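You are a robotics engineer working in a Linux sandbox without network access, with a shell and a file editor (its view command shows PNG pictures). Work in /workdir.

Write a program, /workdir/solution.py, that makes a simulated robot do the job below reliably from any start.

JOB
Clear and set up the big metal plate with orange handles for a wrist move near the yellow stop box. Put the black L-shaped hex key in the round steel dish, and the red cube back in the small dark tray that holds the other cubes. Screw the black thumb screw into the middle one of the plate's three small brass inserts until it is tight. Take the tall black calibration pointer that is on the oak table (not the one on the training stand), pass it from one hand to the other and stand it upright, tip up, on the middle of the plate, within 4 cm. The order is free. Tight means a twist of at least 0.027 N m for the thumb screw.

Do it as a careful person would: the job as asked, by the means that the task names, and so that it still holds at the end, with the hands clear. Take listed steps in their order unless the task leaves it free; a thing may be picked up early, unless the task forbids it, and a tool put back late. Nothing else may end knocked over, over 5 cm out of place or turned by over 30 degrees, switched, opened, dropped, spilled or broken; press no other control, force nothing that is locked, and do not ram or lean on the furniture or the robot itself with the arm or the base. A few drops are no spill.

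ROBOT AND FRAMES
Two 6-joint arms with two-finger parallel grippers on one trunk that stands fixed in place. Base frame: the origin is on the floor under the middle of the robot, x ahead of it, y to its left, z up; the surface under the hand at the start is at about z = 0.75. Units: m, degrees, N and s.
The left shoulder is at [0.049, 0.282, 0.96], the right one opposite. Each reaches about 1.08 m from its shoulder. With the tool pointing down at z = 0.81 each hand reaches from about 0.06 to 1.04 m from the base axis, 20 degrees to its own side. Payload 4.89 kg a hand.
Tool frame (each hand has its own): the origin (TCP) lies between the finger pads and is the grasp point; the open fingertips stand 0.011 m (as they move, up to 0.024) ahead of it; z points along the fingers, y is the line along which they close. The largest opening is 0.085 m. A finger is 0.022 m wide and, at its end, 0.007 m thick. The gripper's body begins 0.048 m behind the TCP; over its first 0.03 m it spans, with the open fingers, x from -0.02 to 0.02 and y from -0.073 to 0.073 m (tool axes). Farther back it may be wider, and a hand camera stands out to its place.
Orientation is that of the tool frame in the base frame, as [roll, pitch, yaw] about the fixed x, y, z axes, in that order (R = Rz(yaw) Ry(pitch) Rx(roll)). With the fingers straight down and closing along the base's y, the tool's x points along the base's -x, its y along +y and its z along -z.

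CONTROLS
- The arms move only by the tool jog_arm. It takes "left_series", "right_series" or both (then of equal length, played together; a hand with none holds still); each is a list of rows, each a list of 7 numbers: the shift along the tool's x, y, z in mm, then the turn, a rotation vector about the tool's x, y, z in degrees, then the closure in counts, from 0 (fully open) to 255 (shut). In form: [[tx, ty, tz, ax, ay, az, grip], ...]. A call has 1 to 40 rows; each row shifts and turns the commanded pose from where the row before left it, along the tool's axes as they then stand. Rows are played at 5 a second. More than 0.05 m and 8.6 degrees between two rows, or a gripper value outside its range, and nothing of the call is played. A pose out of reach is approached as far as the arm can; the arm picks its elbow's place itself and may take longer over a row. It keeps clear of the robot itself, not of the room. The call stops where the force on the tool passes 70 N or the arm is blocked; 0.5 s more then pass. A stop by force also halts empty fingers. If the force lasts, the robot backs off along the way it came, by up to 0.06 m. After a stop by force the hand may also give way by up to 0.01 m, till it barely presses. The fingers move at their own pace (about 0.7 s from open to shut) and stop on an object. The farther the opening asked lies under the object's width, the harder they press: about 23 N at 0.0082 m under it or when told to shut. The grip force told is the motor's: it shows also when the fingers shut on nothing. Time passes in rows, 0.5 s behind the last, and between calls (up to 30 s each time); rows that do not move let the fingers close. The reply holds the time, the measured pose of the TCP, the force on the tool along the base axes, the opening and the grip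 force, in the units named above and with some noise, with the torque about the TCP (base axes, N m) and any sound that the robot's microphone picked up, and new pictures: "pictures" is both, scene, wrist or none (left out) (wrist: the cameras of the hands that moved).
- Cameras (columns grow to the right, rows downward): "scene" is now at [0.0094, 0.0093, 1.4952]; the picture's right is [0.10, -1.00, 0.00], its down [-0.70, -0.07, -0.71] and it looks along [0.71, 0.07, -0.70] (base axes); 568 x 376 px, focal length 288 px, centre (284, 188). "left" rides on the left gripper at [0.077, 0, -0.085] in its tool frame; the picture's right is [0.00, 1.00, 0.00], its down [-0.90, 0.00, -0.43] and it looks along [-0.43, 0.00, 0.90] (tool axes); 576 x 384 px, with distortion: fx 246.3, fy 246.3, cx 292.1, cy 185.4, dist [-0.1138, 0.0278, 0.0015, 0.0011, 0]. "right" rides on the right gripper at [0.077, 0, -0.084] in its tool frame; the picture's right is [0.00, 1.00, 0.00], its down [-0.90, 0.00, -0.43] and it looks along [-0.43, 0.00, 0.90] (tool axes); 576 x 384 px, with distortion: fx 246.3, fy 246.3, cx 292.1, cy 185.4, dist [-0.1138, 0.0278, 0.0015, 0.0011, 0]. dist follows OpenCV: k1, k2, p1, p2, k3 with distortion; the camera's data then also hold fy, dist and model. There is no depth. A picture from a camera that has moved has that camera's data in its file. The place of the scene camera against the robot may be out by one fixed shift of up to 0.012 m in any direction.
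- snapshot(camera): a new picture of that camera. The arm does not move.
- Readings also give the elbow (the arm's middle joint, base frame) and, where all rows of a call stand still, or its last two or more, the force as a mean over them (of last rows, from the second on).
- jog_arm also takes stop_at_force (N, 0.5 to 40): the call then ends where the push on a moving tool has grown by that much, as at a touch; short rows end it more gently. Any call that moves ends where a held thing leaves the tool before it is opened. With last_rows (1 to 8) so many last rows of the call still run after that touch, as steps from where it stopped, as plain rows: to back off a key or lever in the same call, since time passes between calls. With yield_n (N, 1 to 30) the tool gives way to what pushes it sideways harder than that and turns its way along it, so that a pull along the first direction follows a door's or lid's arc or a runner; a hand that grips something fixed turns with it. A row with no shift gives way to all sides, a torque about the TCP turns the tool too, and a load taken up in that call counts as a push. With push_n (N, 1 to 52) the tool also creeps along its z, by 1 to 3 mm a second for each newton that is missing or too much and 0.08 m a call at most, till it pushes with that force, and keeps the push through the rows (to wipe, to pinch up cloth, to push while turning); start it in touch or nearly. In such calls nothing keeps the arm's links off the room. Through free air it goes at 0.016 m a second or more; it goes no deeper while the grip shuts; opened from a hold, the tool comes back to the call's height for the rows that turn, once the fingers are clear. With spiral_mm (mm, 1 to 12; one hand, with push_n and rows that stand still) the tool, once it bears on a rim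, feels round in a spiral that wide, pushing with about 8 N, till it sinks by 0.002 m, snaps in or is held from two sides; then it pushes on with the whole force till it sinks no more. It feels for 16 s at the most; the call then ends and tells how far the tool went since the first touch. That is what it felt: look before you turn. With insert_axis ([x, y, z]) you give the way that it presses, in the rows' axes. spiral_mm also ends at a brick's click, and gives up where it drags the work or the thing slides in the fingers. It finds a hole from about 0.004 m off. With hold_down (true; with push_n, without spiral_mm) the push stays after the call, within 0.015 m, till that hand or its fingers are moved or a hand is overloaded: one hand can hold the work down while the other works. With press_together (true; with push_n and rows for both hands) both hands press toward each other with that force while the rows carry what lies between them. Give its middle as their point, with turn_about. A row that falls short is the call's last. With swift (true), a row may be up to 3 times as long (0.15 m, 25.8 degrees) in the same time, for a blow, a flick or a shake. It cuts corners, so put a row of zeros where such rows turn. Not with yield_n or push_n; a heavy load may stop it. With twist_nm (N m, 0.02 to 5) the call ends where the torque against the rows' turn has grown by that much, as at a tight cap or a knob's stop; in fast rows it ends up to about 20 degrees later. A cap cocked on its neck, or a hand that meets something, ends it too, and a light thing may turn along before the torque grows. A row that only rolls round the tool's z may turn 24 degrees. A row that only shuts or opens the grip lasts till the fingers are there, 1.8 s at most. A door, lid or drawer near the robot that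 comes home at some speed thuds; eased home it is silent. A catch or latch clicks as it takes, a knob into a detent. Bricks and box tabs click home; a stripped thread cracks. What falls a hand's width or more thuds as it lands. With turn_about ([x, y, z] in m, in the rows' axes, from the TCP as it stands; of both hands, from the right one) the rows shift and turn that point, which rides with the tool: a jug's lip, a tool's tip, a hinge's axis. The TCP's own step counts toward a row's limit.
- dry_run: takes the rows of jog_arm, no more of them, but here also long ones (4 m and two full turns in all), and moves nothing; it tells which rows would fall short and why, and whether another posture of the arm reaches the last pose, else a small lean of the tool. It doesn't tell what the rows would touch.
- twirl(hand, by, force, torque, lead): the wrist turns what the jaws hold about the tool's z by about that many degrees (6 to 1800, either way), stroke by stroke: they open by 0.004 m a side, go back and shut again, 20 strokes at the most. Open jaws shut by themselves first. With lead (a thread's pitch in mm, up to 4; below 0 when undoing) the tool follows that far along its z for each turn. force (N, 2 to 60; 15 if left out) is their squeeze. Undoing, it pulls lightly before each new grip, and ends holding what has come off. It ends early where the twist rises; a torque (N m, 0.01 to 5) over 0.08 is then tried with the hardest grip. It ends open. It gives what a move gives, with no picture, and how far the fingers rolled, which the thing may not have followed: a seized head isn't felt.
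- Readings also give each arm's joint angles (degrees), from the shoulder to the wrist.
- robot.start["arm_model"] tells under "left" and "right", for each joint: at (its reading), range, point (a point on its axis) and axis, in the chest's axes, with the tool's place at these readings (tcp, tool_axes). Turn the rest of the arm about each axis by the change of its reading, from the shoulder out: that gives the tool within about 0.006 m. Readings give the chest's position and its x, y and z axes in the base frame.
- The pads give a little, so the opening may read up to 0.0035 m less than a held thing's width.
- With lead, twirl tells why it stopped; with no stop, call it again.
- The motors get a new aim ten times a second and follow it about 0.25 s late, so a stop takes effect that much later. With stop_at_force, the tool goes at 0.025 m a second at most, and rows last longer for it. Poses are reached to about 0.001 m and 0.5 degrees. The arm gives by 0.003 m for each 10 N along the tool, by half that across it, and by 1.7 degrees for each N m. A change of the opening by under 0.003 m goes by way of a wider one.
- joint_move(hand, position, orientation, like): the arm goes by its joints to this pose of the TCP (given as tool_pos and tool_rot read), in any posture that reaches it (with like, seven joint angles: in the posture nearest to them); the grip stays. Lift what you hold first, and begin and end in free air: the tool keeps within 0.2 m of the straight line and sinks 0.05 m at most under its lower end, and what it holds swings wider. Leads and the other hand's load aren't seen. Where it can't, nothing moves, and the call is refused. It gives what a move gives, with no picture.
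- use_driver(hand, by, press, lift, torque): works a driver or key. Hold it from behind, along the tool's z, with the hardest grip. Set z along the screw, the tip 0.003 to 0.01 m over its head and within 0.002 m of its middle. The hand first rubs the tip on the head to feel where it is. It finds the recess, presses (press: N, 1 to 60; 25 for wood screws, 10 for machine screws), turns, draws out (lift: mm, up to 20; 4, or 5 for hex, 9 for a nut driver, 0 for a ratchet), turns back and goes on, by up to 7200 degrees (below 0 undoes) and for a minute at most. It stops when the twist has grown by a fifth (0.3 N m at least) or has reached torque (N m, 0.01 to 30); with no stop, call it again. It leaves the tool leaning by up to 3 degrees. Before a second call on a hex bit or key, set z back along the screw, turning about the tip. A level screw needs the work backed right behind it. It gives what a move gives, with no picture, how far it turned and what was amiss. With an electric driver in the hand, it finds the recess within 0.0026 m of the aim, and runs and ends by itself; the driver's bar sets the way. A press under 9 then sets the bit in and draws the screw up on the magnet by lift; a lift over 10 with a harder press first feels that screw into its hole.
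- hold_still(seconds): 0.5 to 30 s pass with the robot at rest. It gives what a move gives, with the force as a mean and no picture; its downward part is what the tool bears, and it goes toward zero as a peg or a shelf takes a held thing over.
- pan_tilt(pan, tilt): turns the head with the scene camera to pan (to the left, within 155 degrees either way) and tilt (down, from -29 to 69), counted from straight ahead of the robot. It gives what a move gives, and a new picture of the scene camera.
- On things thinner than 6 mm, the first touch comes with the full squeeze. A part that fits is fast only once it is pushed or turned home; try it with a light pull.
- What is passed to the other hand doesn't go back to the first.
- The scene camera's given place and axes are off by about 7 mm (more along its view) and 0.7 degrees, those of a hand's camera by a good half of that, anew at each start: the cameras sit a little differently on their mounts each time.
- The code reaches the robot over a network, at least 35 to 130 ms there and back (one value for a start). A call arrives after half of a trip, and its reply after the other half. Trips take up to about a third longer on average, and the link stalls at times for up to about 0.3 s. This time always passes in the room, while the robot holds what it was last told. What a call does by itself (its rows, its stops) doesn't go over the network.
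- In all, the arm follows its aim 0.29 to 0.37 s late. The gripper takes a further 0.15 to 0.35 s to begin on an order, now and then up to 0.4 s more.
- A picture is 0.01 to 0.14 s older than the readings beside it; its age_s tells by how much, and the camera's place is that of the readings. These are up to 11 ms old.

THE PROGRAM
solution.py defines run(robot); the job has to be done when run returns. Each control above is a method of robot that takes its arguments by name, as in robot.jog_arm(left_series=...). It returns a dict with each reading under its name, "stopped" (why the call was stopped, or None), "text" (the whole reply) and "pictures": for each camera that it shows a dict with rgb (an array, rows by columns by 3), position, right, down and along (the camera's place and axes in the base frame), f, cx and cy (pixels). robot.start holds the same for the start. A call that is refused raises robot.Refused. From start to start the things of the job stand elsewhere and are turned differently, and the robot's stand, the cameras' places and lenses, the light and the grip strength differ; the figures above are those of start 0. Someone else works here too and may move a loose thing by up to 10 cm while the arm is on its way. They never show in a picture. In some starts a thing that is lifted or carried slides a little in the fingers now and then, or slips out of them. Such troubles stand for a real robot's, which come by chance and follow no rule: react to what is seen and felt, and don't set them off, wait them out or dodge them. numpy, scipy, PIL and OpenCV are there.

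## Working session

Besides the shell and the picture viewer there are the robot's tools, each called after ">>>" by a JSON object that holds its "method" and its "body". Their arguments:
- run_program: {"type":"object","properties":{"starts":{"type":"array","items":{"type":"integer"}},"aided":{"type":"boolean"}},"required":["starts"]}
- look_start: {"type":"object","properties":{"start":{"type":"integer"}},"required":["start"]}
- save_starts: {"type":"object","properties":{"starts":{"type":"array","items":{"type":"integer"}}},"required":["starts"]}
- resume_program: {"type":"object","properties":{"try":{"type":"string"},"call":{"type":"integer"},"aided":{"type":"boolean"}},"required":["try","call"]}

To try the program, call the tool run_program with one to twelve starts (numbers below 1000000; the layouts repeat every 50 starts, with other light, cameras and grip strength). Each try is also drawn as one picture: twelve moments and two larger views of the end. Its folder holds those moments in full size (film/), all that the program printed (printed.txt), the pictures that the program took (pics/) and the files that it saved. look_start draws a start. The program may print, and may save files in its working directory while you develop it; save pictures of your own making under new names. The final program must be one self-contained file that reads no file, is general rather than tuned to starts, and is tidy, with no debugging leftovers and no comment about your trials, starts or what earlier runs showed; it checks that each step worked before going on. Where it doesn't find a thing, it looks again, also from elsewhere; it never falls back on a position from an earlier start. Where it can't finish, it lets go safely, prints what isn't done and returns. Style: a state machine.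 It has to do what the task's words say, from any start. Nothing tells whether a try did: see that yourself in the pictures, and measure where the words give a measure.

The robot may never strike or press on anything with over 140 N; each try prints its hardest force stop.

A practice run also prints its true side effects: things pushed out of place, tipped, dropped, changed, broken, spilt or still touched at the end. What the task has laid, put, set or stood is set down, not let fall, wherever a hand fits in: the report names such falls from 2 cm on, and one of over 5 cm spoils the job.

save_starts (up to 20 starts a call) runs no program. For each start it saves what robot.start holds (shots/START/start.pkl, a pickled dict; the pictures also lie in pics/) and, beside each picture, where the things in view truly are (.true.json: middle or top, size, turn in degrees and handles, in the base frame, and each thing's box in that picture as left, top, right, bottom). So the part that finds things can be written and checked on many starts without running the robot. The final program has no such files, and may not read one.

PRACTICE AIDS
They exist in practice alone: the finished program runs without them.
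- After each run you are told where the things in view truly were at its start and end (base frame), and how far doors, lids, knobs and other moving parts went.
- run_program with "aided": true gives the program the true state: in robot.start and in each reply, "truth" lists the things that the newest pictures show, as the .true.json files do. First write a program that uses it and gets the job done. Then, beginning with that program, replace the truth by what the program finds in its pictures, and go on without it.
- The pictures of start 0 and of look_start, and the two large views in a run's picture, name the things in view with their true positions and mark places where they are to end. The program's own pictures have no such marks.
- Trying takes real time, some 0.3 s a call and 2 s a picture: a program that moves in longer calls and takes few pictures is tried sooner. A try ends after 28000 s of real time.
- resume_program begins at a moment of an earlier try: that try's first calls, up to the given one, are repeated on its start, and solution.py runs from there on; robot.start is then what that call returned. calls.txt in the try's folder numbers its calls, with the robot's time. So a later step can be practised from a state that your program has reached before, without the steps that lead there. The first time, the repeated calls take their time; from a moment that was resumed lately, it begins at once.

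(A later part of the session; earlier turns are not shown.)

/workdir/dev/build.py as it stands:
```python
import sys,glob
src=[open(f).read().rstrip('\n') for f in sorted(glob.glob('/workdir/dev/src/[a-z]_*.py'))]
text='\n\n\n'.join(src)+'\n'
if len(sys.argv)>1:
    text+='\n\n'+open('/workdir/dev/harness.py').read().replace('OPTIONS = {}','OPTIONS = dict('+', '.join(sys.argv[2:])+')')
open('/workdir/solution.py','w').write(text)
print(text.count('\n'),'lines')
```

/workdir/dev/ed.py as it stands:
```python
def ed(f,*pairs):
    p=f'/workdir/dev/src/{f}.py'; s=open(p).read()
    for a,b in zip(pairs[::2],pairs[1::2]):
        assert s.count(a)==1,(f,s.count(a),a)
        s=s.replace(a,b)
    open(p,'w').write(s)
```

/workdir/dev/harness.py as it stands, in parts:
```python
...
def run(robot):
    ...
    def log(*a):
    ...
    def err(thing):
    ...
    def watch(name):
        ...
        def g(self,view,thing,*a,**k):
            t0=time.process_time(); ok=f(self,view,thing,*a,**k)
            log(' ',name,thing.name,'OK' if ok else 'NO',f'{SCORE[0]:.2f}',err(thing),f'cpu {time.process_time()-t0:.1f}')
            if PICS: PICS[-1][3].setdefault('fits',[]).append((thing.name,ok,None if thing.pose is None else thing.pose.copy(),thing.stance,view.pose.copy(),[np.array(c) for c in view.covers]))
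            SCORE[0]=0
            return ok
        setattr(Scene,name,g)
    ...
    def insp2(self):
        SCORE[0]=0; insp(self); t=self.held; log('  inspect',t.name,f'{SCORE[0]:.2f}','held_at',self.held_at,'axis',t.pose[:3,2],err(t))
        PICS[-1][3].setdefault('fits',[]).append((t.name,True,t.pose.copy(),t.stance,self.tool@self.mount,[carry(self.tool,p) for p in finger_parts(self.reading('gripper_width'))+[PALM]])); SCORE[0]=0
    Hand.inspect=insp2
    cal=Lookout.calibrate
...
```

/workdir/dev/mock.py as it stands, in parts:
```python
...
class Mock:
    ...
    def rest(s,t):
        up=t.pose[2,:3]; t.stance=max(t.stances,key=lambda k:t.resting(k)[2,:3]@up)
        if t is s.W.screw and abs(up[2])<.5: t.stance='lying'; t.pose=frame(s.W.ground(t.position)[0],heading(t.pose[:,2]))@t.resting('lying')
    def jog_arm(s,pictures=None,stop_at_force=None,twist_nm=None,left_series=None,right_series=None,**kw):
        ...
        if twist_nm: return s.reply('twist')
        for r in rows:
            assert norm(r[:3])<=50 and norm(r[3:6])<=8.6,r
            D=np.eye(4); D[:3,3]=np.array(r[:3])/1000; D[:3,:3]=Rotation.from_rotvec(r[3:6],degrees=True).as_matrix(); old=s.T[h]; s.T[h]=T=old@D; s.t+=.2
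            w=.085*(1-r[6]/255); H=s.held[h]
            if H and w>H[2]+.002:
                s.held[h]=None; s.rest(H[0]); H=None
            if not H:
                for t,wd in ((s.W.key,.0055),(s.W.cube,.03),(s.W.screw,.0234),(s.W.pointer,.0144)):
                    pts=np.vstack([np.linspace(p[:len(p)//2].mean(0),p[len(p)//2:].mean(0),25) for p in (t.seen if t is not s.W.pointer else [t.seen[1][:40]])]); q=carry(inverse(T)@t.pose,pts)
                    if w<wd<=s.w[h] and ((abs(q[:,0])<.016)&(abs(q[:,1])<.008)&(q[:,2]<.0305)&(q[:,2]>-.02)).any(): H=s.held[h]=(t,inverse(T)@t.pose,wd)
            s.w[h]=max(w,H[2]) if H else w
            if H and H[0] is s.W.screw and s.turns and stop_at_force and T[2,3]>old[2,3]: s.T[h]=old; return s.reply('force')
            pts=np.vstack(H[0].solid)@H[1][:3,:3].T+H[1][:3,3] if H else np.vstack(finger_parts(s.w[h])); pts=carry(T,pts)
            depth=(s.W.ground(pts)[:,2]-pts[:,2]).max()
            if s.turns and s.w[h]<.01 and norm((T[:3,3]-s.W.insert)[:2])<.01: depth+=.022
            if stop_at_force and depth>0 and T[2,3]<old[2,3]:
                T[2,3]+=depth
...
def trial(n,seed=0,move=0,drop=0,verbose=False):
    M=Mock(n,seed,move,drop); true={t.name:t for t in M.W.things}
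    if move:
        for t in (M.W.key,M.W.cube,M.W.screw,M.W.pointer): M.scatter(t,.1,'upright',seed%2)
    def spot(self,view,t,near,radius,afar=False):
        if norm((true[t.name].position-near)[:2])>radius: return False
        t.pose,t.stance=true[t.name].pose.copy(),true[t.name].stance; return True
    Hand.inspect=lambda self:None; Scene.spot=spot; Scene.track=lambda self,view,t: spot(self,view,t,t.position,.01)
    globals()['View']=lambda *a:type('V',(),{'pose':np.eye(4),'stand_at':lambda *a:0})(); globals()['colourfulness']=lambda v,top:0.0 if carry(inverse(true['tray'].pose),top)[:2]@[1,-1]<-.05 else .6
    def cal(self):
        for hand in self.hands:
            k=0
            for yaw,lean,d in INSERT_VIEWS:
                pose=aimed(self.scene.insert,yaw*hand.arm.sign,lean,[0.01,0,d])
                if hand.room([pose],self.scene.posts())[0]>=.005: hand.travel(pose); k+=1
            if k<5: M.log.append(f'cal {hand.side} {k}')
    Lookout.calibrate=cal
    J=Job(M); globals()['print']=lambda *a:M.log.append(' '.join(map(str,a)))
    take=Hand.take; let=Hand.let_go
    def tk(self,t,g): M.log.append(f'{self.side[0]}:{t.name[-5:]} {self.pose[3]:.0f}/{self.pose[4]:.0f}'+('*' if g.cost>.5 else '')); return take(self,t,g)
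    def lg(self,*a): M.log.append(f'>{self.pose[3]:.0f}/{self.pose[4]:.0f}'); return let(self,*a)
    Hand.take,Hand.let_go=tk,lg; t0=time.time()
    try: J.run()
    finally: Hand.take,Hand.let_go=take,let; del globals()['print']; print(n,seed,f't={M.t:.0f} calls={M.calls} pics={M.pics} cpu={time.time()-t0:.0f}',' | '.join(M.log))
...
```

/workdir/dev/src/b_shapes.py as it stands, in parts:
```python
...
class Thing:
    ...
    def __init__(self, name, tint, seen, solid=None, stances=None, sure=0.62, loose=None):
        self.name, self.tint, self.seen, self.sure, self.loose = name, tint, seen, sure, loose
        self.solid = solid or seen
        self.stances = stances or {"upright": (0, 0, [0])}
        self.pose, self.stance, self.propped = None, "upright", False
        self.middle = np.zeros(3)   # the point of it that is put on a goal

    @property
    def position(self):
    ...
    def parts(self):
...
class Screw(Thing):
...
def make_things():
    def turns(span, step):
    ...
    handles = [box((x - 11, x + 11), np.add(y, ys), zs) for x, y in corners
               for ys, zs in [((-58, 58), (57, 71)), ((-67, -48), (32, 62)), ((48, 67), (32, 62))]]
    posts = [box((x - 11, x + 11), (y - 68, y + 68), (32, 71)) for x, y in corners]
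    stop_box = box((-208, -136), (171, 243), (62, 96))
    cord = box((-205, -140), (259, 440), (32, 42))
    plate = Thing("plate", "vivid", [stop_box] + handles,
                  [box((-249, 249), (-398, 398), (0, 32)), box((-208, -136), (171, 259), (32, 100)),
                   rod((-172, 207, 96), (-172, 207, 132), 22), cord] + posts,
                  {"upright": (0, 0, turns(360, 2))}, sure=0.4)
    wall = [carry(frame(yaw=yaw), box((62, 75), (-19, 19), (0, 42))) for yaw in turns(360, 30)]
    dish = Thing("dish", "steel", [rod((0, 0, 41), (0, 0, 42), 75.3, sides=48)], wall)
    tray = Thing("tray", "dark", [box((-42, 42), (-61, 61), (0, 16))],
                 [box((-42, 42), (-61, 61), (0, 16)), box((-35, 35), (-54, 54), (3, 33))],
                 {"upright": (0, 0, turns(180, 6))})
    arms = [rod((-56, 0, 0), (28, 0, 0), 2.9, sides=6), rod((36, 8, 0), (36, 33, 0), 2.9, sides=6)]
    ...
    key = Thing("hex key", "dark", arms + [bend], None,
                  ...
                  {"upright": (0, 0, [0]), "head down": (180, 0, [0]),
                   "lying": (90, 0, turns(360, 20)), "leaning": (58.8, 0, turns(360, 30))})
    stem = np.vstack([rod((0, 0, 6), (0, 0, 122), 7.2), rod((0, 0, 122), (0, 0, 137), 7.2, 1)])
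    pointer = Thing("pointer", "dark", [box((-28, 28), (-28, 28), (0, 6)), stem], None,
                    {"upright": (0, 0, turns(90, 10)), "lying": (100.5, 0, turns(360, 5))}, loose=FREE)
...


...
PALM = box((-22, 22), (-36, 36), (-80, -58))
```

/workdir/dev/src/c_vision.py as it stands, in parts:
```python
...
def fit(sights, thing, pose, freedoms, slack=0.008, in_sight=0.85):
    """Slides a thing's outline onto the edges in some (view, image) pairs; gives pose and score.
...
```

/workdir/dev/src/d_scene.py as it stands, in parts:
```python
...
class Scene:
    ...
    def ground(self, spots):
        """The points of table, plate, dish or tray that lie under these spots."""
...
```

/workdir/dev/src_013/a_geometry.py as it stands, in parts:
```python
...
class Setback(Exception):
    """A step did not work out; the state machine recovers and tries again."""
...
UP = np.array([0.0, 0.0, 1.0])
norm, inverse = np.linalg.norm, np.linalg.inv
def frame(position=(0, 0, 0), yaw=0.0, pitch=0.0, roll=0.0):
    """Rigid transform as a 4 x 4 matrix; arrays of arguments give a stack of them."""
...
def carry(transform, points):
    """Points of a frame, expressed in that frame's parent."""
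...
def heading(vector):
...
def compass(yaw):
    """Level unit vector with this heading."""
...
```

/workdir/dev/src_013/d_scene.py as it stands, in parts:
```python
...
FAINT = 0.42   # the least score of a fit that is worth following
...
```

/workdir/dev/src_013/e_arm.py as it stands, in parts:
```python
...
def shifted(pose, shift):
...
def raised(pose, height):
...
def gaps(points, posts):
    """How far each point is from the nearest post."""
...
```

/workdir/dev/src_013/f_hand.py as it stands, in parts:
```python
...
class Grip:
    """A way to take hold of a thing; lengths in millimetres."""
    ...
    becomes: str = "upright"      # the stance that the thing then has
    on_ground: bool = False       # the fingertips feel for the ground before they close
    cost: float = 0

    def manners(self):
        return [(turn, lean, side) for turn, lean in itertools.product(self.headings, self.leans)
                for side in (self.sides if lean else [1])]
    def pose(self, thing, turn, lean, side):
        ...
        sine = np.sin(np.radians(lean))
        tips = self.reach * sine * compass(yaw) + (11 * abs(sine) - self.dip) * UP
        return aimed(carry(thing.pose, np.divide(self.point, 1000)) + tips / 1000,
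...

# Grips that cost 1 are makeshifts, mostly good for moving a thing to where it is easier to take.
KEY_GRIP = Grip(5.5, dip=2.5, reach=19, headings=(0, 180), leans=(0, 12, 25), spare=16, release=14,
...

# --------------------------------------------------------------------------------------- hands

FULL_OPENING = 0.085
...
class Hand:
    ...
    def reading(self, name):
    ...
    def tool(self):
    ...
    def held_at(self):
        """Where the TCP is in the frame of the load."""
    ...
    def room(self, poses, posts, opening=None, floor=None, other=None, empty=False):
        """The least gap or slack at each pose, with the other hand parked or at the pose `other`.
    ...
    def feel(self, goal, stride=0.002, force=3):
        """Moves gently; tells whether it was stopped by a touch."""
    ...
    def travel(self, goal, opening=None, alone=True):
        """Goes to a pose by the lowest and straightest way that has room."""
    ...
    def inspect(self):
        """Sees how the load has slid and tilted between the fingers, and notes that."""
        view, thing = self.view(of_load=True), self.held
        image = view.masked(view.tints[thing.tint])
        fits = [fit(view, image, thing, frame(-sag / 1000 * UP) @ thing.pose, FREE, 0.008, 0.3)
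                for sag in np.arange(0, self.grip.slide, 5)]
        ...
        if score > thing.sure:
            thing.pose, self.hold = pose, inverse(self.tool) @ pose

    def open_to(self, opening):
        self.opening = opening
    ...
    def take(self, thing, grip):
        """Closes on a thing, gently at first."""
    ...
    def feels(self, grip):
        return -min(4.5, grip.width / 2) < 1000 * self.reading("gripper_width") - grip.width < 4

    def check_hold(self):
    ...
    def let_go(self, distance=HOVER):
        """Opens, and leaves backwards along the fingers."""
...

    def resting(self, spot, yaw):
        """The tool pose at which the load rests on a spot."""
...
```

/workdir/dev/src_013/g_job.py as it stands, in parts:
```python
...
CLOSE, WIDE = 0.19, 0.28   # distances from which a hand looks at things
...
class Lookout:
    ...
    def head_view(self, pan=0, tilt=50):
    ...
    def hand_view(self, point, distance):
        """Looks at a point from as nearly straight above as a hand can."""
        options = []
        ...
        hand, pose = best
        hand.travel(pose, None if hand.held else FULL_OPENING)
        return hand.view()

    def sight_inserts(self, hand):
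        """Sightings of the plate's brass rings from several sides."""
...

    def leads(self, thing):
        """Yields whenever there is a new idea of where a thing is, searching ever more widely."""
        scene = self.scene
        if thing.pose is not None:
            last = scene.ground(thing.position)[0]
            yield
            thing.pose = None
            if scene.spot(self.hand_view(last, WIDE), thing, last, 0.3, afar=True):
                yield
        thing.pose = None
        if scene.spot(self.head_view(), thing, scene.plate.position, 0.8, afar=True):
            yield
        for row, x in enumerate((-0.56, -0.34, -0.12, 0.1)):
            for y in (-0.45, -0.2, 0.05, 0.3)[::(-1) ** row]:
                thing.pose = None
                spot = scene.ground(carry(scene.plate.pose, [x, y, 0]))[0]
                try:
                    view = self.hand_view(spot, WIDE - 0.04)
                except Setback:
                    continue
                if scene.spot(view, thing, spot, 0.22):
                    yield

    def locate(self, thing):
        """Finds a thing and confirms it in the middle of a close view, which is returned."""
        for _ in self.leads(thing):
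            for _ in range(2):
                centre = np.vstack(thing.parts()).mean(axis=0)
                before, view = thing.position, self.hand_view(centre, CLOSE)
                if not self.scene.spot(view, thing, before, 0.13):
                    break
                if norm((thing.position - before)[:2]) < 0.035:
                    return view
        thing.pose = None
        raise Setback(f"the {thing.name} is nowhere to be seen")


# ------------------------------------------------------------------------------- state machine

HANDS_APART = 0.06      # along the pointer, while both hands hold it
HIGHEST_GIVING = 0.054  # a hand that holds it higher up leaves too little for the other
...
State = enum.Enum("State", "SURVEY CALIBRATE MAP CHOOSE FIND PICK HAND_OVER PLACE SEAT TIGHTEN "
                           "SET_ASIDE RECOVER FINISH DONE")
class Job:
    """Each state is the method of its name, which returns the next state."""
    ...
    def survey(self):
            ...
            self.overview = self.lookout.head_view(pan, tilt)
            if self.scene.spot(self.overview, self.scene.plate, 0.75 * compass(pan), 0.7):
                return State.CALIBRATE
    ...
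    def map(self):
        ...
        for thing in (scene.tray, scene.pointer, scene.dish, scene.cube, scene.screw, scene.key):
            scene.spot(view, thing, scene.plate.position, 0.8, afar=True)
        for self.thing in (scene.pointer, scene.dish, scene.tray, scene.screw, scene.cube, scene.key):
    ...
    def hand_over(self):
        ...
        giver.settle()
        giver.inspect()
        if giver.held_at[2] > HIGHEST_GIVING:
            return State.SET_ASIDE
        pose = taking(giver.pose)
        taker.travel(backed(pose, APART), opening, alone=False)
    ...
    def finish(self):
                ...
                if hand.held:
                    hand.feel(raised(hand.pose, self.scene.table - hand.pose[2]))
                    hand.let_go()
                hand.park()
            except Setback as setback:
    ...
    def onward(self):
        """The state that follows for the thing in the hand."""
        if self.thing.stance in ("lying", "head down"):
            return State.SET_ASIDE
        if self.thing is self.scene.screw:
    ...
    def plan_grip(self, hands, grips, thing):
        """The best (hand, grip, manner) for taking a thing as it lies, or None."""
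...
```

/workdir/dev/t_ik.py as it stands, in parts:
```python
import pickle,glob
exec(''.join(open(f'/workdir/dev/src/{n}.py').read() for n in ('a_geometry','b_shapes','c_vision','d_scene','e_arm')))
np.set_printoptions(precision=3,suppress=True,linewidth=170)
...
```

```bash
cd /workdir/dev; python3 - <<'E'
from ed import ed
ed('b_shapes',
'''        self.middle = np.zeros(3)   # the point of it that is put on a goal
''','''        self.middle = np.zeros(3)   # the point of it that is put on a goal
        self.ambiguous = False      # it looks much the same in all its stances
''',
'''"leaning": (58.8, 0, turns(360, 30))})
''','''"leaning": (58.8, 0, turns(360, 30))})
    screw.ambiguous = True
''')
ed('f_hand',
'''    on_ground: bool = False       # the fingertips feel for the ground before they close
''','''    on_ground: bool = False       # the fingertips feel for the ground before they close
    aside: float = 0              # how far the pads stay short of the point
    leeway: float = 4.5           # by how much the width may be out
    interim: bool = False         # the thing has to be set down and taken anew
''',
'''        tips = self.reach * sine * compass(yaw) + (11 * abs(sine) - self.dip) * UP''',
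'''        tips = (self.reach * sine - self.aside) * compass(yaw) + (11 * abs(sine) - self.dip) * UP''')
s=open('src/f_hand.py').read()
a=s.index('# Grips that cost 1'); b=s.index('# --------------------------------------------------------------------------------------- hands')
s=s[:a]+'''def makeshift(grip, **changes):
    """A grip that is only good for moving a thing to where it is easier to take."""
    return replace(grip, **{"cost": 1, "interim": True, "tip": 0, **changes})


def rough(width, dip, **changes):
    """A last resort in a tight corner: the fingers pinch the thing whichever way they fit in."""
    return makeshift(Grip(width, dip, reach=0, headings=tuple(range(0, 360, 10)), spare=22, aside=5,
                          leeway=12), cost=2, **changes)


KEY_GRIP = Grip(5.5, dip=2.5, reach=19, headings=(0, 180), leans=(0, 12, 25), spare=16, release=14,
                slide=16, on_ground=True)
KEY_GRIPS = [KEY_GRIP, replace(KEY_GRIP, point=(-35, 0, 0), cost=0.1),
             makeshift(KEY_GRIP, point=(-50, 0, 0)), makeshift(KEY_GRIP, point=(16, 0, 0)),
             makeshift(KEY_GRIP, point=(36, 22, 0), headings=(90, 270), leans=(0, 12, 25, 35))]
CUBE_GRIP = Grip(30, dip=-2.5, reach=11, headings=(0, 90, 180, 270), leans=(0, 12, 24, 36),
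                 release=4.5, slide=11.5)
KNOB_GRIP = Grip(23.4, dip=8, reach=11, leans=(0, 15, 30))
FALLEN_KNOB_GRIP = Grip(23.4, dip=10, reach=3.5, headings=(180,), leans=(35, 45, 55), tip=90)
TWIRLING_GRIP = Grip(23.4, dip=10.5, reach=0, headings=tuple(range(0, 360, 45)))
HIGH_GRIP = Grip(14.4, dip=25, reach=24, point=(0, 0, 100), leans=(42,), sides=(1,), spare=26,
                 release=26, slide=45)
LOW_GRIP = replace(HIGH_GRIP, dip=23, point=(0, 0, 40), leans=(55,), sides=(-1,),
                   headings=tuple(range(0, 360, 10)))
TOP_GRIP = replace(HIGH_GRIP, dip=18, leans=(0,), cost=1)
LYING_GRIP = replace(HIGH_GRIP, dip=16, reach=12, point=(0, 0, 48), headings=(180,), leans=(45,),
                     sides=(1, -1), tip=100.5)
GRIPS = {
    ("hex key", "upright"): KEY_GRIPS,
    ("hex key", "flipped"): [replace(grip, becomes="flipped") for grip in KEY_GRIPS],
    ("red cube", "upright"): [CUBE_GRIP, rough(34, dip=-2.5)],
    ("thumb screw", "upright"): [KNOB_GRIP, rough(24, dip=8)],
    ("thumb screw", "leaning"): [
        replace(FALLEN_KNOB_GRIP, dip=11, reach=8, leans=(30, 40, 50), tip=58.8),
        makeshift(FALLEN_KNOB_GRIP, headings=(0, 180), leans=(0, 20), becomes="leaning"),
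        rough(24, dip=6.5, point=(0, 0, -8), becomes="leaning")],
    ("thumb screw", "lying"): [
        FALLEN_KNOB_GRIP,
        makeshift(FALLEN_KNOB_GRIP, dip=9, headings=(0, 180), leans=(0, 20), becomes="lying"),
        rough(24, dip=9, point=(0, 0, -8), becomes="lying")],
    ("thumb screw", "head down"): [
        Grip(23.4, dip=5, reach=5, leans=(45,), tip=90, becomes="lying", interim=True),
        rough(24, dip=5, becomes="head down")],
    ("pointer", "upright"): [LOW_GRIP, replace(HIGH_GRIP, cost=1), TOP_GRIP],
    ("pointer", "lying"): [
        LYING_GRIP,
        makeshift(LYING_GRIP, dip=13, headings=(0, 180), leans=(0, 20), becomes="lying"),
        makeshift(KEY_GRIP, dip=8, point=(-20, 0, 3), headings=(90, 270), leans=(0,),
                  on_ground=False, becomes="lying", cost=2)],
}


'''+s[b:]
open('src/f_hand.py','w').write(s)
ed('f_hand',
'''        """Sees how the load has slid and tilted between the fingers, and notes that."""''',
'''        """Notes how the load has slid and tilted between the fingers; tells whether that is clear."""''',
'''        fits = [fit(view, image, thing, frame(''','''        fits = [fit([(view, image)], thing, frame(''',
'''            thing.pose, self.hold = pose, inverse(self.tool) @ pose
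''','''            thing.pose, self.hold = pose, inverse(self.tool) @ pose
        return score > thing.sure
''',
'''        return -min(4.5, grip.width / 2) < 1000 * self.reading("gripper_width") - grip.width < 4
''','''        excess = 1000 * self.reading("gripper_width") - grip.width
        return -min(grip.leeway, grip.width / 2) < excess < grip.leeway
''',
'''    def resting(self, spot, yaw):''','''    def put_down(self):
        """Lowers the load where it is until it touches, and lets go."""
        if self.reading("force")[2] < 4:
            self.feel(raised(self.pose, self.scene.table - self.pose[2]))
        self.let_go()

    def resting(self, spot, yaw):''')
ed('g_job',
'''    def sight_inserts(self, hand):''','''    def side_views(self, hand):
        """Views from the left and the right of where a hand has just looked, if there is room."""
        middle, posts, views = hand.pose, self.scene.posts([hand.held]), []
        for side in (1, -1):
            for distance in (0.1, 0.06):
                pose = shifted(middle, side * distance * hand.tool[:3, 1])
                if hand.room([pose], posts)[0] > 0.005:
                    hand.travel(pose)
                    views.append(hand.view())
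                    break
        return views

    def sight_inserts(self, hand):''',
'''        """Looks at a point from as nearly straight above as a hand can."""''',
'''        """Looks at a point from as nearly straight above as a hand can; gives the hand and its view."""''',
'''        hand.travel(pose, None if hand.held else FULL_OPENING)
        return hand.view()''','''        hand.travel(pose, None if hand.held else FULL_OPENING)
        return hand, hand.view()''')
s=open('src/g_job.py').read()
a=s.index('    def leads('); b=s.index('# ------------------------------------------------------------------------------- state machine')
s=s[:a]+'''    def leads(self, thing):
        """Yields whenever there is a new idea of where a thing is, searching ever more widely."""
        scene = self.scene
        if thing.pose is not None:
            last = scene.ground(thing.position)[0]
            yield
            thing.pose = None
            if scene.spot([self.hand_view(last, WIDE)[1]], thing, last, 0.3) > FAINT:
                yield
        thing.pose = None
        if scene.spot([self.head_view()], thing, scene.plate.position, 0.8) > FAINT:
            yield
        for row, x in enumerate((-0.56, -0.34, -0.12, 0.1)):
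            for y in (-0.45, -0.2, 0.05, 0.3)[::(-1) ** row]:
                thing.pose = None
                spot = scene.ground(carry(scene.plate.pose, [x, y, 0]))[0]
                try:
                    _, view = self.hand_view(spot, WIDE - 0.04)
                except Setback:
                    continue
                if scene.spot([view], thing, spot, 0.22) > FAINT:
                    yield

    def locate(self, thing):
        """Finds a thing and confirms it in the middle of a close view, which is returned."""
        for _ in self.leads(thing):
            for _ in range(2):
                before = thing.position
                hand, view = self.hand_view(np.vstack(thing.parts()).mean(axis=0), CLOSE)
                score = self.scene.spot([view], thing, before, 0.13)
                if score > FAINT and norm((thing.position - before)[:2]) > 0.035:
                    continue
                doubtful = thing.ambiguous or thing.propped or score < CLEAR and thing.loose is not None
                if score > FAINT and doubtful:
                    score = self.scene.spot([view] + self.side_views(hand), thing, thing.position, 0.03)
                if score > thing.sure:
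                    return view
                break
        thing.pose = None
        raise Setback(f"the {thing.name} is nowhere to be seen")


'''+s[b:]
open('src/g_job.py','w').write(s)
ed('g_job',
'''            if self.scene.spot(self.overview, self.scene.plate, 0.75 * compass(pan), 0.7):''',
'''            if self.scene.spot([self.overview], self.scene.plate, 0.75 * compass(pan), 0.7) > FAINT:''',
'''            scene.spot(view, thing, scene.plate.position, 0.8, afar=True)''','''            scene.spot([view], thing, scene.plate.position, 0.8)''',
'''        giver.inspect()
        if giver.held_at[2] > HIGHEST_GIVING:
            return State.SET_ASIDE
''','''        if not giver.inspect() or giver.held_at[2] > HIGHEST_GIVING:
            giver.put_down()
            return State.FIND
''',
'''                    hand.feel(raised(hand.pose, self.scene.table - hand.pose[2]))
                    hand.let_go()
''','''                    hand.put_down()
''',
'''        if self.thing.stance in ("lying", "head down"):
            return State.SET_ASIDE''','''        if self.hand.grip.interim:
            return State.SET_ASIDE''')
ed('b_shapes','turns(360, 2))}, sure=0.4)','turns(360, 2))})')
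h=open('harness.py').read()
h=h.replace("""t0=time.process_time(); ok=f(self,view,thing,*a,**k)
            log(' ',name,thing.name,'OK' if ok else 'NO',f'{SCORE[0]:.2f}',err(thing),f'cpu {time.process_time()-t0:.1f}')
            if PICS: PICS[-1][3].setdefault('fits',[]).append((thing.name,ok,None if thing.pose is None else thing.pose.copy(),thing.stance,view.pose.copy(),[np.array(c) for c in view.covers]))
            SCORE[0]=0
            return ok""","""t0=time.process_time(); r=f(self,view,thing,*a,**k); ok=r>FAINT; views=view if name=='spot' else [view]
            log(' ',name+(str(len(views)) if len(views)>1 else ''),thing.name,'OK' if ok else 'NO',f'{r if name=="spot" else SCORE[0]:.2f}',err(thing),f'pic#{len(PICS)-len(views)} cpu {time.process_time()-t0:.1f}')
            for e,view in zip(PICS[-len(views):],views): e[3].setdefault('fits',[]).append((thing.name,ok,None if thing.pose is None else thing.pose.copy(),thing.stance,view.pose.copy(),[np.array(c) for c in view.covers]))
            SCORE[0]=0
            return r""")
h=h.replace("SCORE[0]=0; insp(self); t=self.held","SCORE[0]=0; r=insp(self); t=self.held").replace("[PALM]])); SCORE[0]=0\n","[PALM]])); SCORE[0]=0; return r\n")
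open('harness.py','w').write(h)
m=open('mock.py').read()
m=m.replace("def spot(self,view,t,near,radius,afar=False):","def spot(self,view,t,near,radius):").replace("Hand.inspect=lambda self:None","Hand.inspect=lambda self:True")
m=m.replace("if t is s.W.screw and abs(up[2])<.5: t.stance='lying'; t.pose=frame(s.W.ground(t.position)[0],heading(t.pose[:,2]))@t.resting('lying')","if t is s.W.screw and abs(up[2])<.8: t.stance='lying' if up[2]<.25 else 'leaning'; t.pose=frame(s.W.ground(t.position)[0],heading(t.pose[:,2]))@t.resting(t.stance)")
open('mock.py','w').write(m)
E
grep -n "plate = Thing" -A3 src/b_shapes.py; (timeout 280 python3 mock.py 60 66 1 0.03 &  timeout 280 python3 mock.py 66 72 1 0.03; wait) 2>&1 | cut -c1-1200
```

```text
81:    plate = Thing("plate", "vivid", [stop_box] + handles,
82-                  [box((-249, 249), (-398, 398), (0, 32)), box((-208, -136), (171, 259), (32, 100)),
83-                   rod((-172, 207, 96), (-172, 207, 132), 22), cord] + posts,
84-                  {"upright": (0, 0, turns(360, 2))})
6 66 t=664 calls=246 pics=58 cpu=14 r:x key 90/-12 | >80/-12 | r: cube -0/12 | drop red cube upright [ 0.778 -0.072  0.797] | PLACE: the red cube slipped out of the right hand | r: cube 31/0 | drop red cube upright [ 0.589 -0.099  0.765] | PLACE: the red cube slipped out of the right hand | l: cube -18/0 | >0/0 | l:inter -40/-55 | r:inter 70/42 | >70/-55 | >60/42 | r:screw 40/0 | >40/0 | r:screw 45/0 | All done.
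7 67 t=765 calls=304 pics=71 cpu=19 r:x key 5/12 | >-40/12 | r: cube 65/0 | drop red cube upright [ 0.618 -0.048  0.765] | PLACE: the red cube slipped out of the right hand | l: cube -19/12 | drop red cube upright [ 0.557 -0.008  0.765] | PLACE: the red cube slipped out of the left hand | l: cube -71/0 | drop red cube upright [0.544 0.015 0.765] | PLACE: the red cube slipped out of the left hand | l: cube -81/0 | >0/0 | l:inter -16/-55 | r:inter 90/42 | >90/-55 | drop pointer lying [0.853 0.003 0.811] | PLACE: the pointer slipped out of the right hand | r:inter 15/20* | >-0/20 | r:inter 0/-45 | >-0/56 | l:screw -48/0 | >-40/0 | r:screw 45/0 | All done.
8 68 t=703 calls=269 pics=64 cpu=15 r:x key 90/-12 | drop hex key upright [ 0.714 -0.116  0.785] | PLACE: the hex key slipped out of the right hand | r:x key -38/12 | >-40/12 | l: cube 0/0 | >-0/0 | l:inter -30/-55 | r:inter 90/42 | >90/-55 | drop pointer upright [ 0.654 -0.026  0.782] | PLACE: the pointer slipped out of the right hand | r:inter 32/42 | >40/42 | r:screw 60/0 | drop thumb screw leaning [0.466 0.052 0.763] | SEAT: the thumb screw slipped out of the right hand | l:screw -30/30 | >-80/-29 | l:screw -45/0 | All done.
9 69 t=733 calls=292 pics=70 cpu=10 r:x key -49/0 | drop hex key flipped [ 0.731 -0.197  0.785] | PLACE: the hex key slipped out of the right hand | r:x key 84/-12 | drop hex key flipped [ 0.775 -0.229  0.785] | PICK: the hex key slipped out of the right hand | r:x key 80/-25 | >60/-25 | l: cube -66/0 | >-90/0 | r:inter 74/-55 | l:inter -70/42 | >-70/-55 | >-80/42 | l:screw -37/0 | drop thumb screw leaning [0.367 0.112 0.763] | PICK: the thumb screw slipped out of the left hand | l:screw -65/-0* | >-45/0 | l:screw -45/30 | >-120/-29 | l:screw -45/0 | All done.
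10 70 t=704 calls=265 pics=62 cpu=15 r:x key 90/-12 | drop hex key upright [ 0.878 -0.116  0.785] | PICK: the hex key slipped out of the right hand | r:x key 85/-0 | drop hex key upright [ 0.841 -0.099  0.785] | PLACE: the hex key slipped out of the right hand | r:x key -64/0 | >-60/0 | l: cube -0/12 | >-0/12 | l:inter -60/-55 | r:inter 90/42 | >90/-55 | >80/42 | l:screw -40/0 | drop thumb screw lying [ 0.748 -0.017  0.794] | SEAT: the thumb screw slipped out of the left hand | l:screw -153/-35 | >-20/55 | l:screw 0/0 | All done.
11 71 t=634 calls=225 pics=51 cpu=10 r:x key 94/0 | >120/0 | l: cube 16/0 | >0/-0 | r:inter 56/-55 | l:inter -70/42 | >-70/-55 | drop pointer upright [ 0.678 -0.033  0.782] | PLACE: the pointer slipped out of the left hand | l:inter -44/42 | >-40/42 | l:screw -47/0 | >-40/0 | l:screw -45/0 | All done.
0 60 t=797 calls=330 pics=79 cpu=25 r:x key 90/12 | drop hex key upright [ 0.829 -0.14   0.785] | PLACE: the hex key slipped out of the right hand | r:x key 26/0 | drop hex key flipped [ 0.822 -0.047  0.785] | PLACE: the hex key slipped out of the right hand | r:x key -31/0 | >-20/0 | l: cube 0/12 | drop red cube upright [0.618 0.098 0.765] | PLACE: the red cube slipped out of the left hand | l: cube 13/12 | >90/12 | r:inter -90/-55 | l:inter -90/42 | >-90/-55 | drop pointer lying [ 0.475 -0.19   0.779] | PLACE: the pointer slipped out of the left hand | l:inter -41/-0* | >-135/-0 | l:inter -135/-45 | >20/56 | l:screw -60/0 | drop thumb screw lying [0.501 0.148 0.762] | SEAT: the thumb screw slipped out of the left hand | l:screw -43/-35 | >-40/55 | l:screw -45/0 | All done.
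1 61 t=909 calls=414 pics=101 cpu=23 r:x key 62/0 | drop hex key flipped [ 0.852 -0.117  0.785] | PLACE: the hex key slipped out of the right hand | r:x key -51/0 | drop hex key upright [ 0.771 -0.095  0.785] | PLACE: the hex key slipped out of the right hand | r:x key -18/0 | >0/0 | l: cube -1/0 | >-0/0 | r:inter 108/-55 | drop pointer upright [ 0.292 -0.167  0.75 ] | HAND_OVER: the pointer slipped out of the right hand | r:inter 96/-55 | drop pointer upright [ 0.299 -0.064  0.75 ] | HAND_OVER: the pointer slipped out of the right hand | r:inter 39/-55 | drop pointer lying [ 0.335 -0.079  0.779] | HAND_OVER: the pointer slipped out of the right hand | r:inter 73/0* | >45/0 | l:screw -31/0 | >-40/0 | l:screw -45/0 | l:inter 45/45 | >45/-56 | l:inter 25/-55 | r:inter 70/42 | >70/-55 | drop pointer lying [0.509 0.124 0.779] | PLACE: the pointer slipped out of the right hand | r:inter 16/-0* | PICK: the right hand missed the pointer | r:inter 196/0* | PICK: the right hand missed the pointer | r:inter 16/-0* | PICK: the right hand missed the pointer | r:inter 16/-0* | PICK: the right hand missed the pointer | r:inter 16/-0* | PICK: the right hand missed the pointer | Not done: pointer
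2 62 t=693 calls=252 pics=58 cpu=16 r:x key 90/0 | drop hex key upright [ 0.88  -0.116  0.785] | PLACE: the hex key slipped out of the right hand | r:x key -22/0 | drop hex key upright [ 0.758 -0.091  0.785] | PLACE: the hex key slipped out of the right hand | r:x key -35/-12 | >-40/-12 | l: cube -0/0 | >0/0 | l:inter 30/-55 | r:inter 90/42 | >90/-55 | >40/42 | l:screw -40/0 | >-40/-0 | l:screw -45/0 | All done.
3 63 t=896 calls=396 pics=100 cpu=22 r:x key 71/12 | drop hex key flipped [ 0.593 -0.022  0.753] | PLACE: the hex key slipped out of the right hand | r:x key 106/0 | >120/0 | l: cube -28/0 | drop red cube upright [0.482 0.22  0.765] | PLACE: the red cube slipped out of the left hand | l: cube 21/0 | >90/0 | l:inter -24/-55 | drop pointer lying [0.207 0.001 0.779] | PICK: the pointer slipped out of the left hand | l:inter -6/-45 | >-45/55 | r:inter 55/-55 | l:inter -70/42 | >-70/-55 | drop pointer upright [0.951 0.058 0.782] | PLACE: the pointer slipped out of the left hand | l:inter -22/42 | >-20/42 | l:screw -31/0 | drop thumb screw upright [0.628 0.007 0.772] | SEAT: the thumb screw slipped out of the left hand | l:screw 1/0 | drop thumb screw lying [0.584 0.069 0.762] | PICK: the thumb screw slipped out of the left hand | l:screw -49/-35 | drop thumb screw head down [ 0.742 -0.001  0.788] | SEAT: the thumb screw slipped out of the left hand | l:screw -20/45 | drop thumb screw leaning [0.682 0.008 0.795] | PICK: the thumb screw slipped out of the left hand | l:screw 13/30 | >40/-29 | r:screw 45/0 | All done.
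4 64 t=826 calls=338 pics=87 cpu=25 r:x key 90/0 | drop hex key upright [ 0.37  -0.266  0.753] | PLACE: the hex key slipped out of the right hand | r:x key -33/25 | drop hex key flipped [ 0.33  -0.448  0.753] | PLACE: the hex key slipped out of the right hand | r:x key 78/12* | >45/12 | r:x key -45/0 | drop hex key flipped [ 0.445 -0.33   0.753] | PLACE: the hex key slipped out of the right hand | r: cube -0/0 | drop red cube upright [0.44  0.184 0.765] | PLACE: the red cube slipped out of the right hand | l: cube -24/24 | >0/24 | r:inter 30/-55 | l:inter -90/42 | >-90/-55 | drop pointer lying [0.876 0.014 0.811] | PLACE: the pointer slipped out of the left hand | PICK: no room to take the pointer | PICK: no room to take the pointer | PICK: no room to take the pointer | l:screw -40/0 | >-40/-0 | r:screw 45/0 | r:x key -39/-12 | >-20/-12 | PICK: no room to take the pointer | PICK: no room to take the pointer | PICK: no room to take the pointer | PICK: no room to take the pointer | PICK: no room to take the pointer | PICK: no room to take the pointer | Not done: pointer
5 65 t=871 calls=376 pics=97 cpu=29 r:x key -45/0 | drop hex key upright [0.59  0.058 0.753] | PLACE: the hex key slipped out of the right hand | l:x key -14/0 | drop hex key upright [0.496 0.03  0.753] | PLACE: the hex key slipped out of the left hand | l:x key -20/0 | drop hex key upright [ 0.42  -0.054  0.753] | PLACE: the hex key slipped out of the left hand | r:x key 58/-12* | >45/-12 | l: cube -56/24 | drop red cube upright [0.844 0.058 0.797] | PLACE: the red cube slipped out of the left hand | l: cube -21/0 | drop red cube upright [0.626 0.094 0.765] | PLACE: the red cube slipped out of the left hand | l: cube -30/0 | >-90/0 | l:inter -151/-55 | drop pointer upright [0.458 0.156 0.75 ] | HAND_OVER: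 the pointer slipped out of the left hand | l:inter -86/-55 | r:inter 90/42 | >90/-55 | drop pointer lying [0.829 0.111 0.811] | PLACE: the pointer slipped out of the right hand | PICK: no room to take the pointer | PICK: no room to take the pointer | l:screw -28/0 | >-20/0 | l:screw -45/0 | l:x key -45/0 | >-180/0 | PICK: no room to take the pointer | PICK: no room to take the pointer | PICK: no room to take the pointer | PICK: no room to take the pointer | PICK: no room to take 
```

```bash
cd /workdir/dev; python3 - <<'E'
from ed import ed
ed('f_hand',
'''headings=(0, 180), leans=(0, 20), becomes="lying"),
        makeshift(KEY_GRIP, dip=8, point=(-20, 0, 3), headings=(90, 270), leans=(0,),
                  on_ground=False, becomes="lying", cost=2)],''','''headings=(0, 180), leans=(0, 20, 35), becomes="lying"),
        makeshift(KEY_GRIP, dip=6, reach=8, point=(-19, 0, 3), headings=(90, 270), leans=(0, 15, 30),
                  on_ground=False, becomes="lying", cost=2)],''')
m=open('mock.py').read()
m=m.replace("(s.W.pointer,.0144)):","(s.W.pointer,.0144),(s.W.pointer,.006)):").replace("q=carry(inverse(T)@t.pose,pts)","q=carry(inverse(T)@t.pose,pts if wd!=.006 else np.array([[-.019,0,.003]]))")
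open('mock.py','w').write(m)
E
cat > cover.py <<'E'
"""share of random resting poses in the work area that some grip can take"""
from mock import *
M=Mock(int(sys.argv[1]),0,0,0); J=Job(M); S=J.scene; rng=np.random.default_rng(1)
for a,b in zip(S.things,M.W.things): a.pose=b.pose
name,stance,where=sys.argv[2:5]; t=[t for t in S.things if t.name==name][0]; J.thing=t; t.stance=stance
for o in (S.key,S.cube):
    if o is not t: o.pose=None
R=collections.Counter(); bad=[]
while sum(R.values())<int(sys.argv[5]):
    p=carry(S.plate.pose,[rng.uniform(-.2,.08),rng.uniform(-.12,.12),0] if where=='plate' else [rng.uniform(-.3,-.249),rng.uniform(-.2,.1),0]); p=S.ground(p)[0]
    t.pose=frame(p,rng.uniform(0,360))@t.resting(stance); pts=np.vstack(t.parts()); posts=S.posts([t])
    if gaps(pts,posts[posts[:,-1]>p[2]+.002]).min()<0.0002 or np.ptp(S.ground(pts)[:,2])>0: continue
    hands=J.hands if name!='pointer' else [J.hands[rng.integers(2)]]
    plan=J.plan_grip(hands,GRIPS[name,stance],t); R[plan and plan[1].cost]+=1
    if not plan: bad.append((hands[0].side[0],(p-S.plate.position)[:2].round(3).tolist(),round(heading(t.pose[:,1])-90)))
print(name,stance,where,S.plate.position,dict(R),bad[:12])
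E
(python3 cover.py 6 pointer lying plate 60; python3 cover.py 8 pointer lying plate 60;  python3 cover.py 6 pointer lying edge 40; python3 cover.py 6 "hex key" upright edge 40) & (for s in lying leaning "head down"; do python3 cover.py 6 "thumb screw" "$s" edge 60; done; python3 cover.py 6 "red cube" upright edge 40); wait
```

```text
pointer lying plate [ 0.957 -0.01   0.75 ] {1: 26, 2: 11, 0: 13, None: 10} [('l', [0.029, 0.044], -77), ('l', [0.039, 0.087], -44), ('r', [0.002, 0.081], -259), ('r', [0.057, 0.078], -41), ('l', [0.033, -0.105], -63), ('l', [0.079, -0.062], -268), ('r', [0.072, 0.066], -75), ('l', [0.036, -0.026], -9), ('l', [0.019, -0.06], 27), ('l', [0.07, 0.01], -81)]
pointer lying plate [0.857 0.09  0.75 ] {1: 35, 2: 3, 0: 20, None: 2} [('r', [0.057, 0.078], -41), ('r', [0.072, 0.066], -75)]
pointer lying edge [ 0.957 -0.01   0.75 ] {0: 30, 2: 3, 1: 7} []
thumb screw lying edge [ 0.957 -0.01   0.75 ] {2: 18, 0: 27, 1: 15} []
hex key upright edge [ 0.957 -0.01   0.75 ] {0.1: 15, 0: 20, 1: 4, None: 1} [('l', [-0.275, 0.091], -257)]
thumb screw leaning edge [ 0.957 -0.01   0.75 ] {2: 18, 0: 31, 1: 11} []
thumb screw head down edge [ 0.957 -0.01   0.75 ] {0: 55, 2: 5} []
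red cube upright edge [ 0.957 -0.01   0.75 ] {2: 4, 0: 36} []
```

```bash
cd /workdir/dev; python3 build.py dev notwirl=1
```

```text
1759 lines
```

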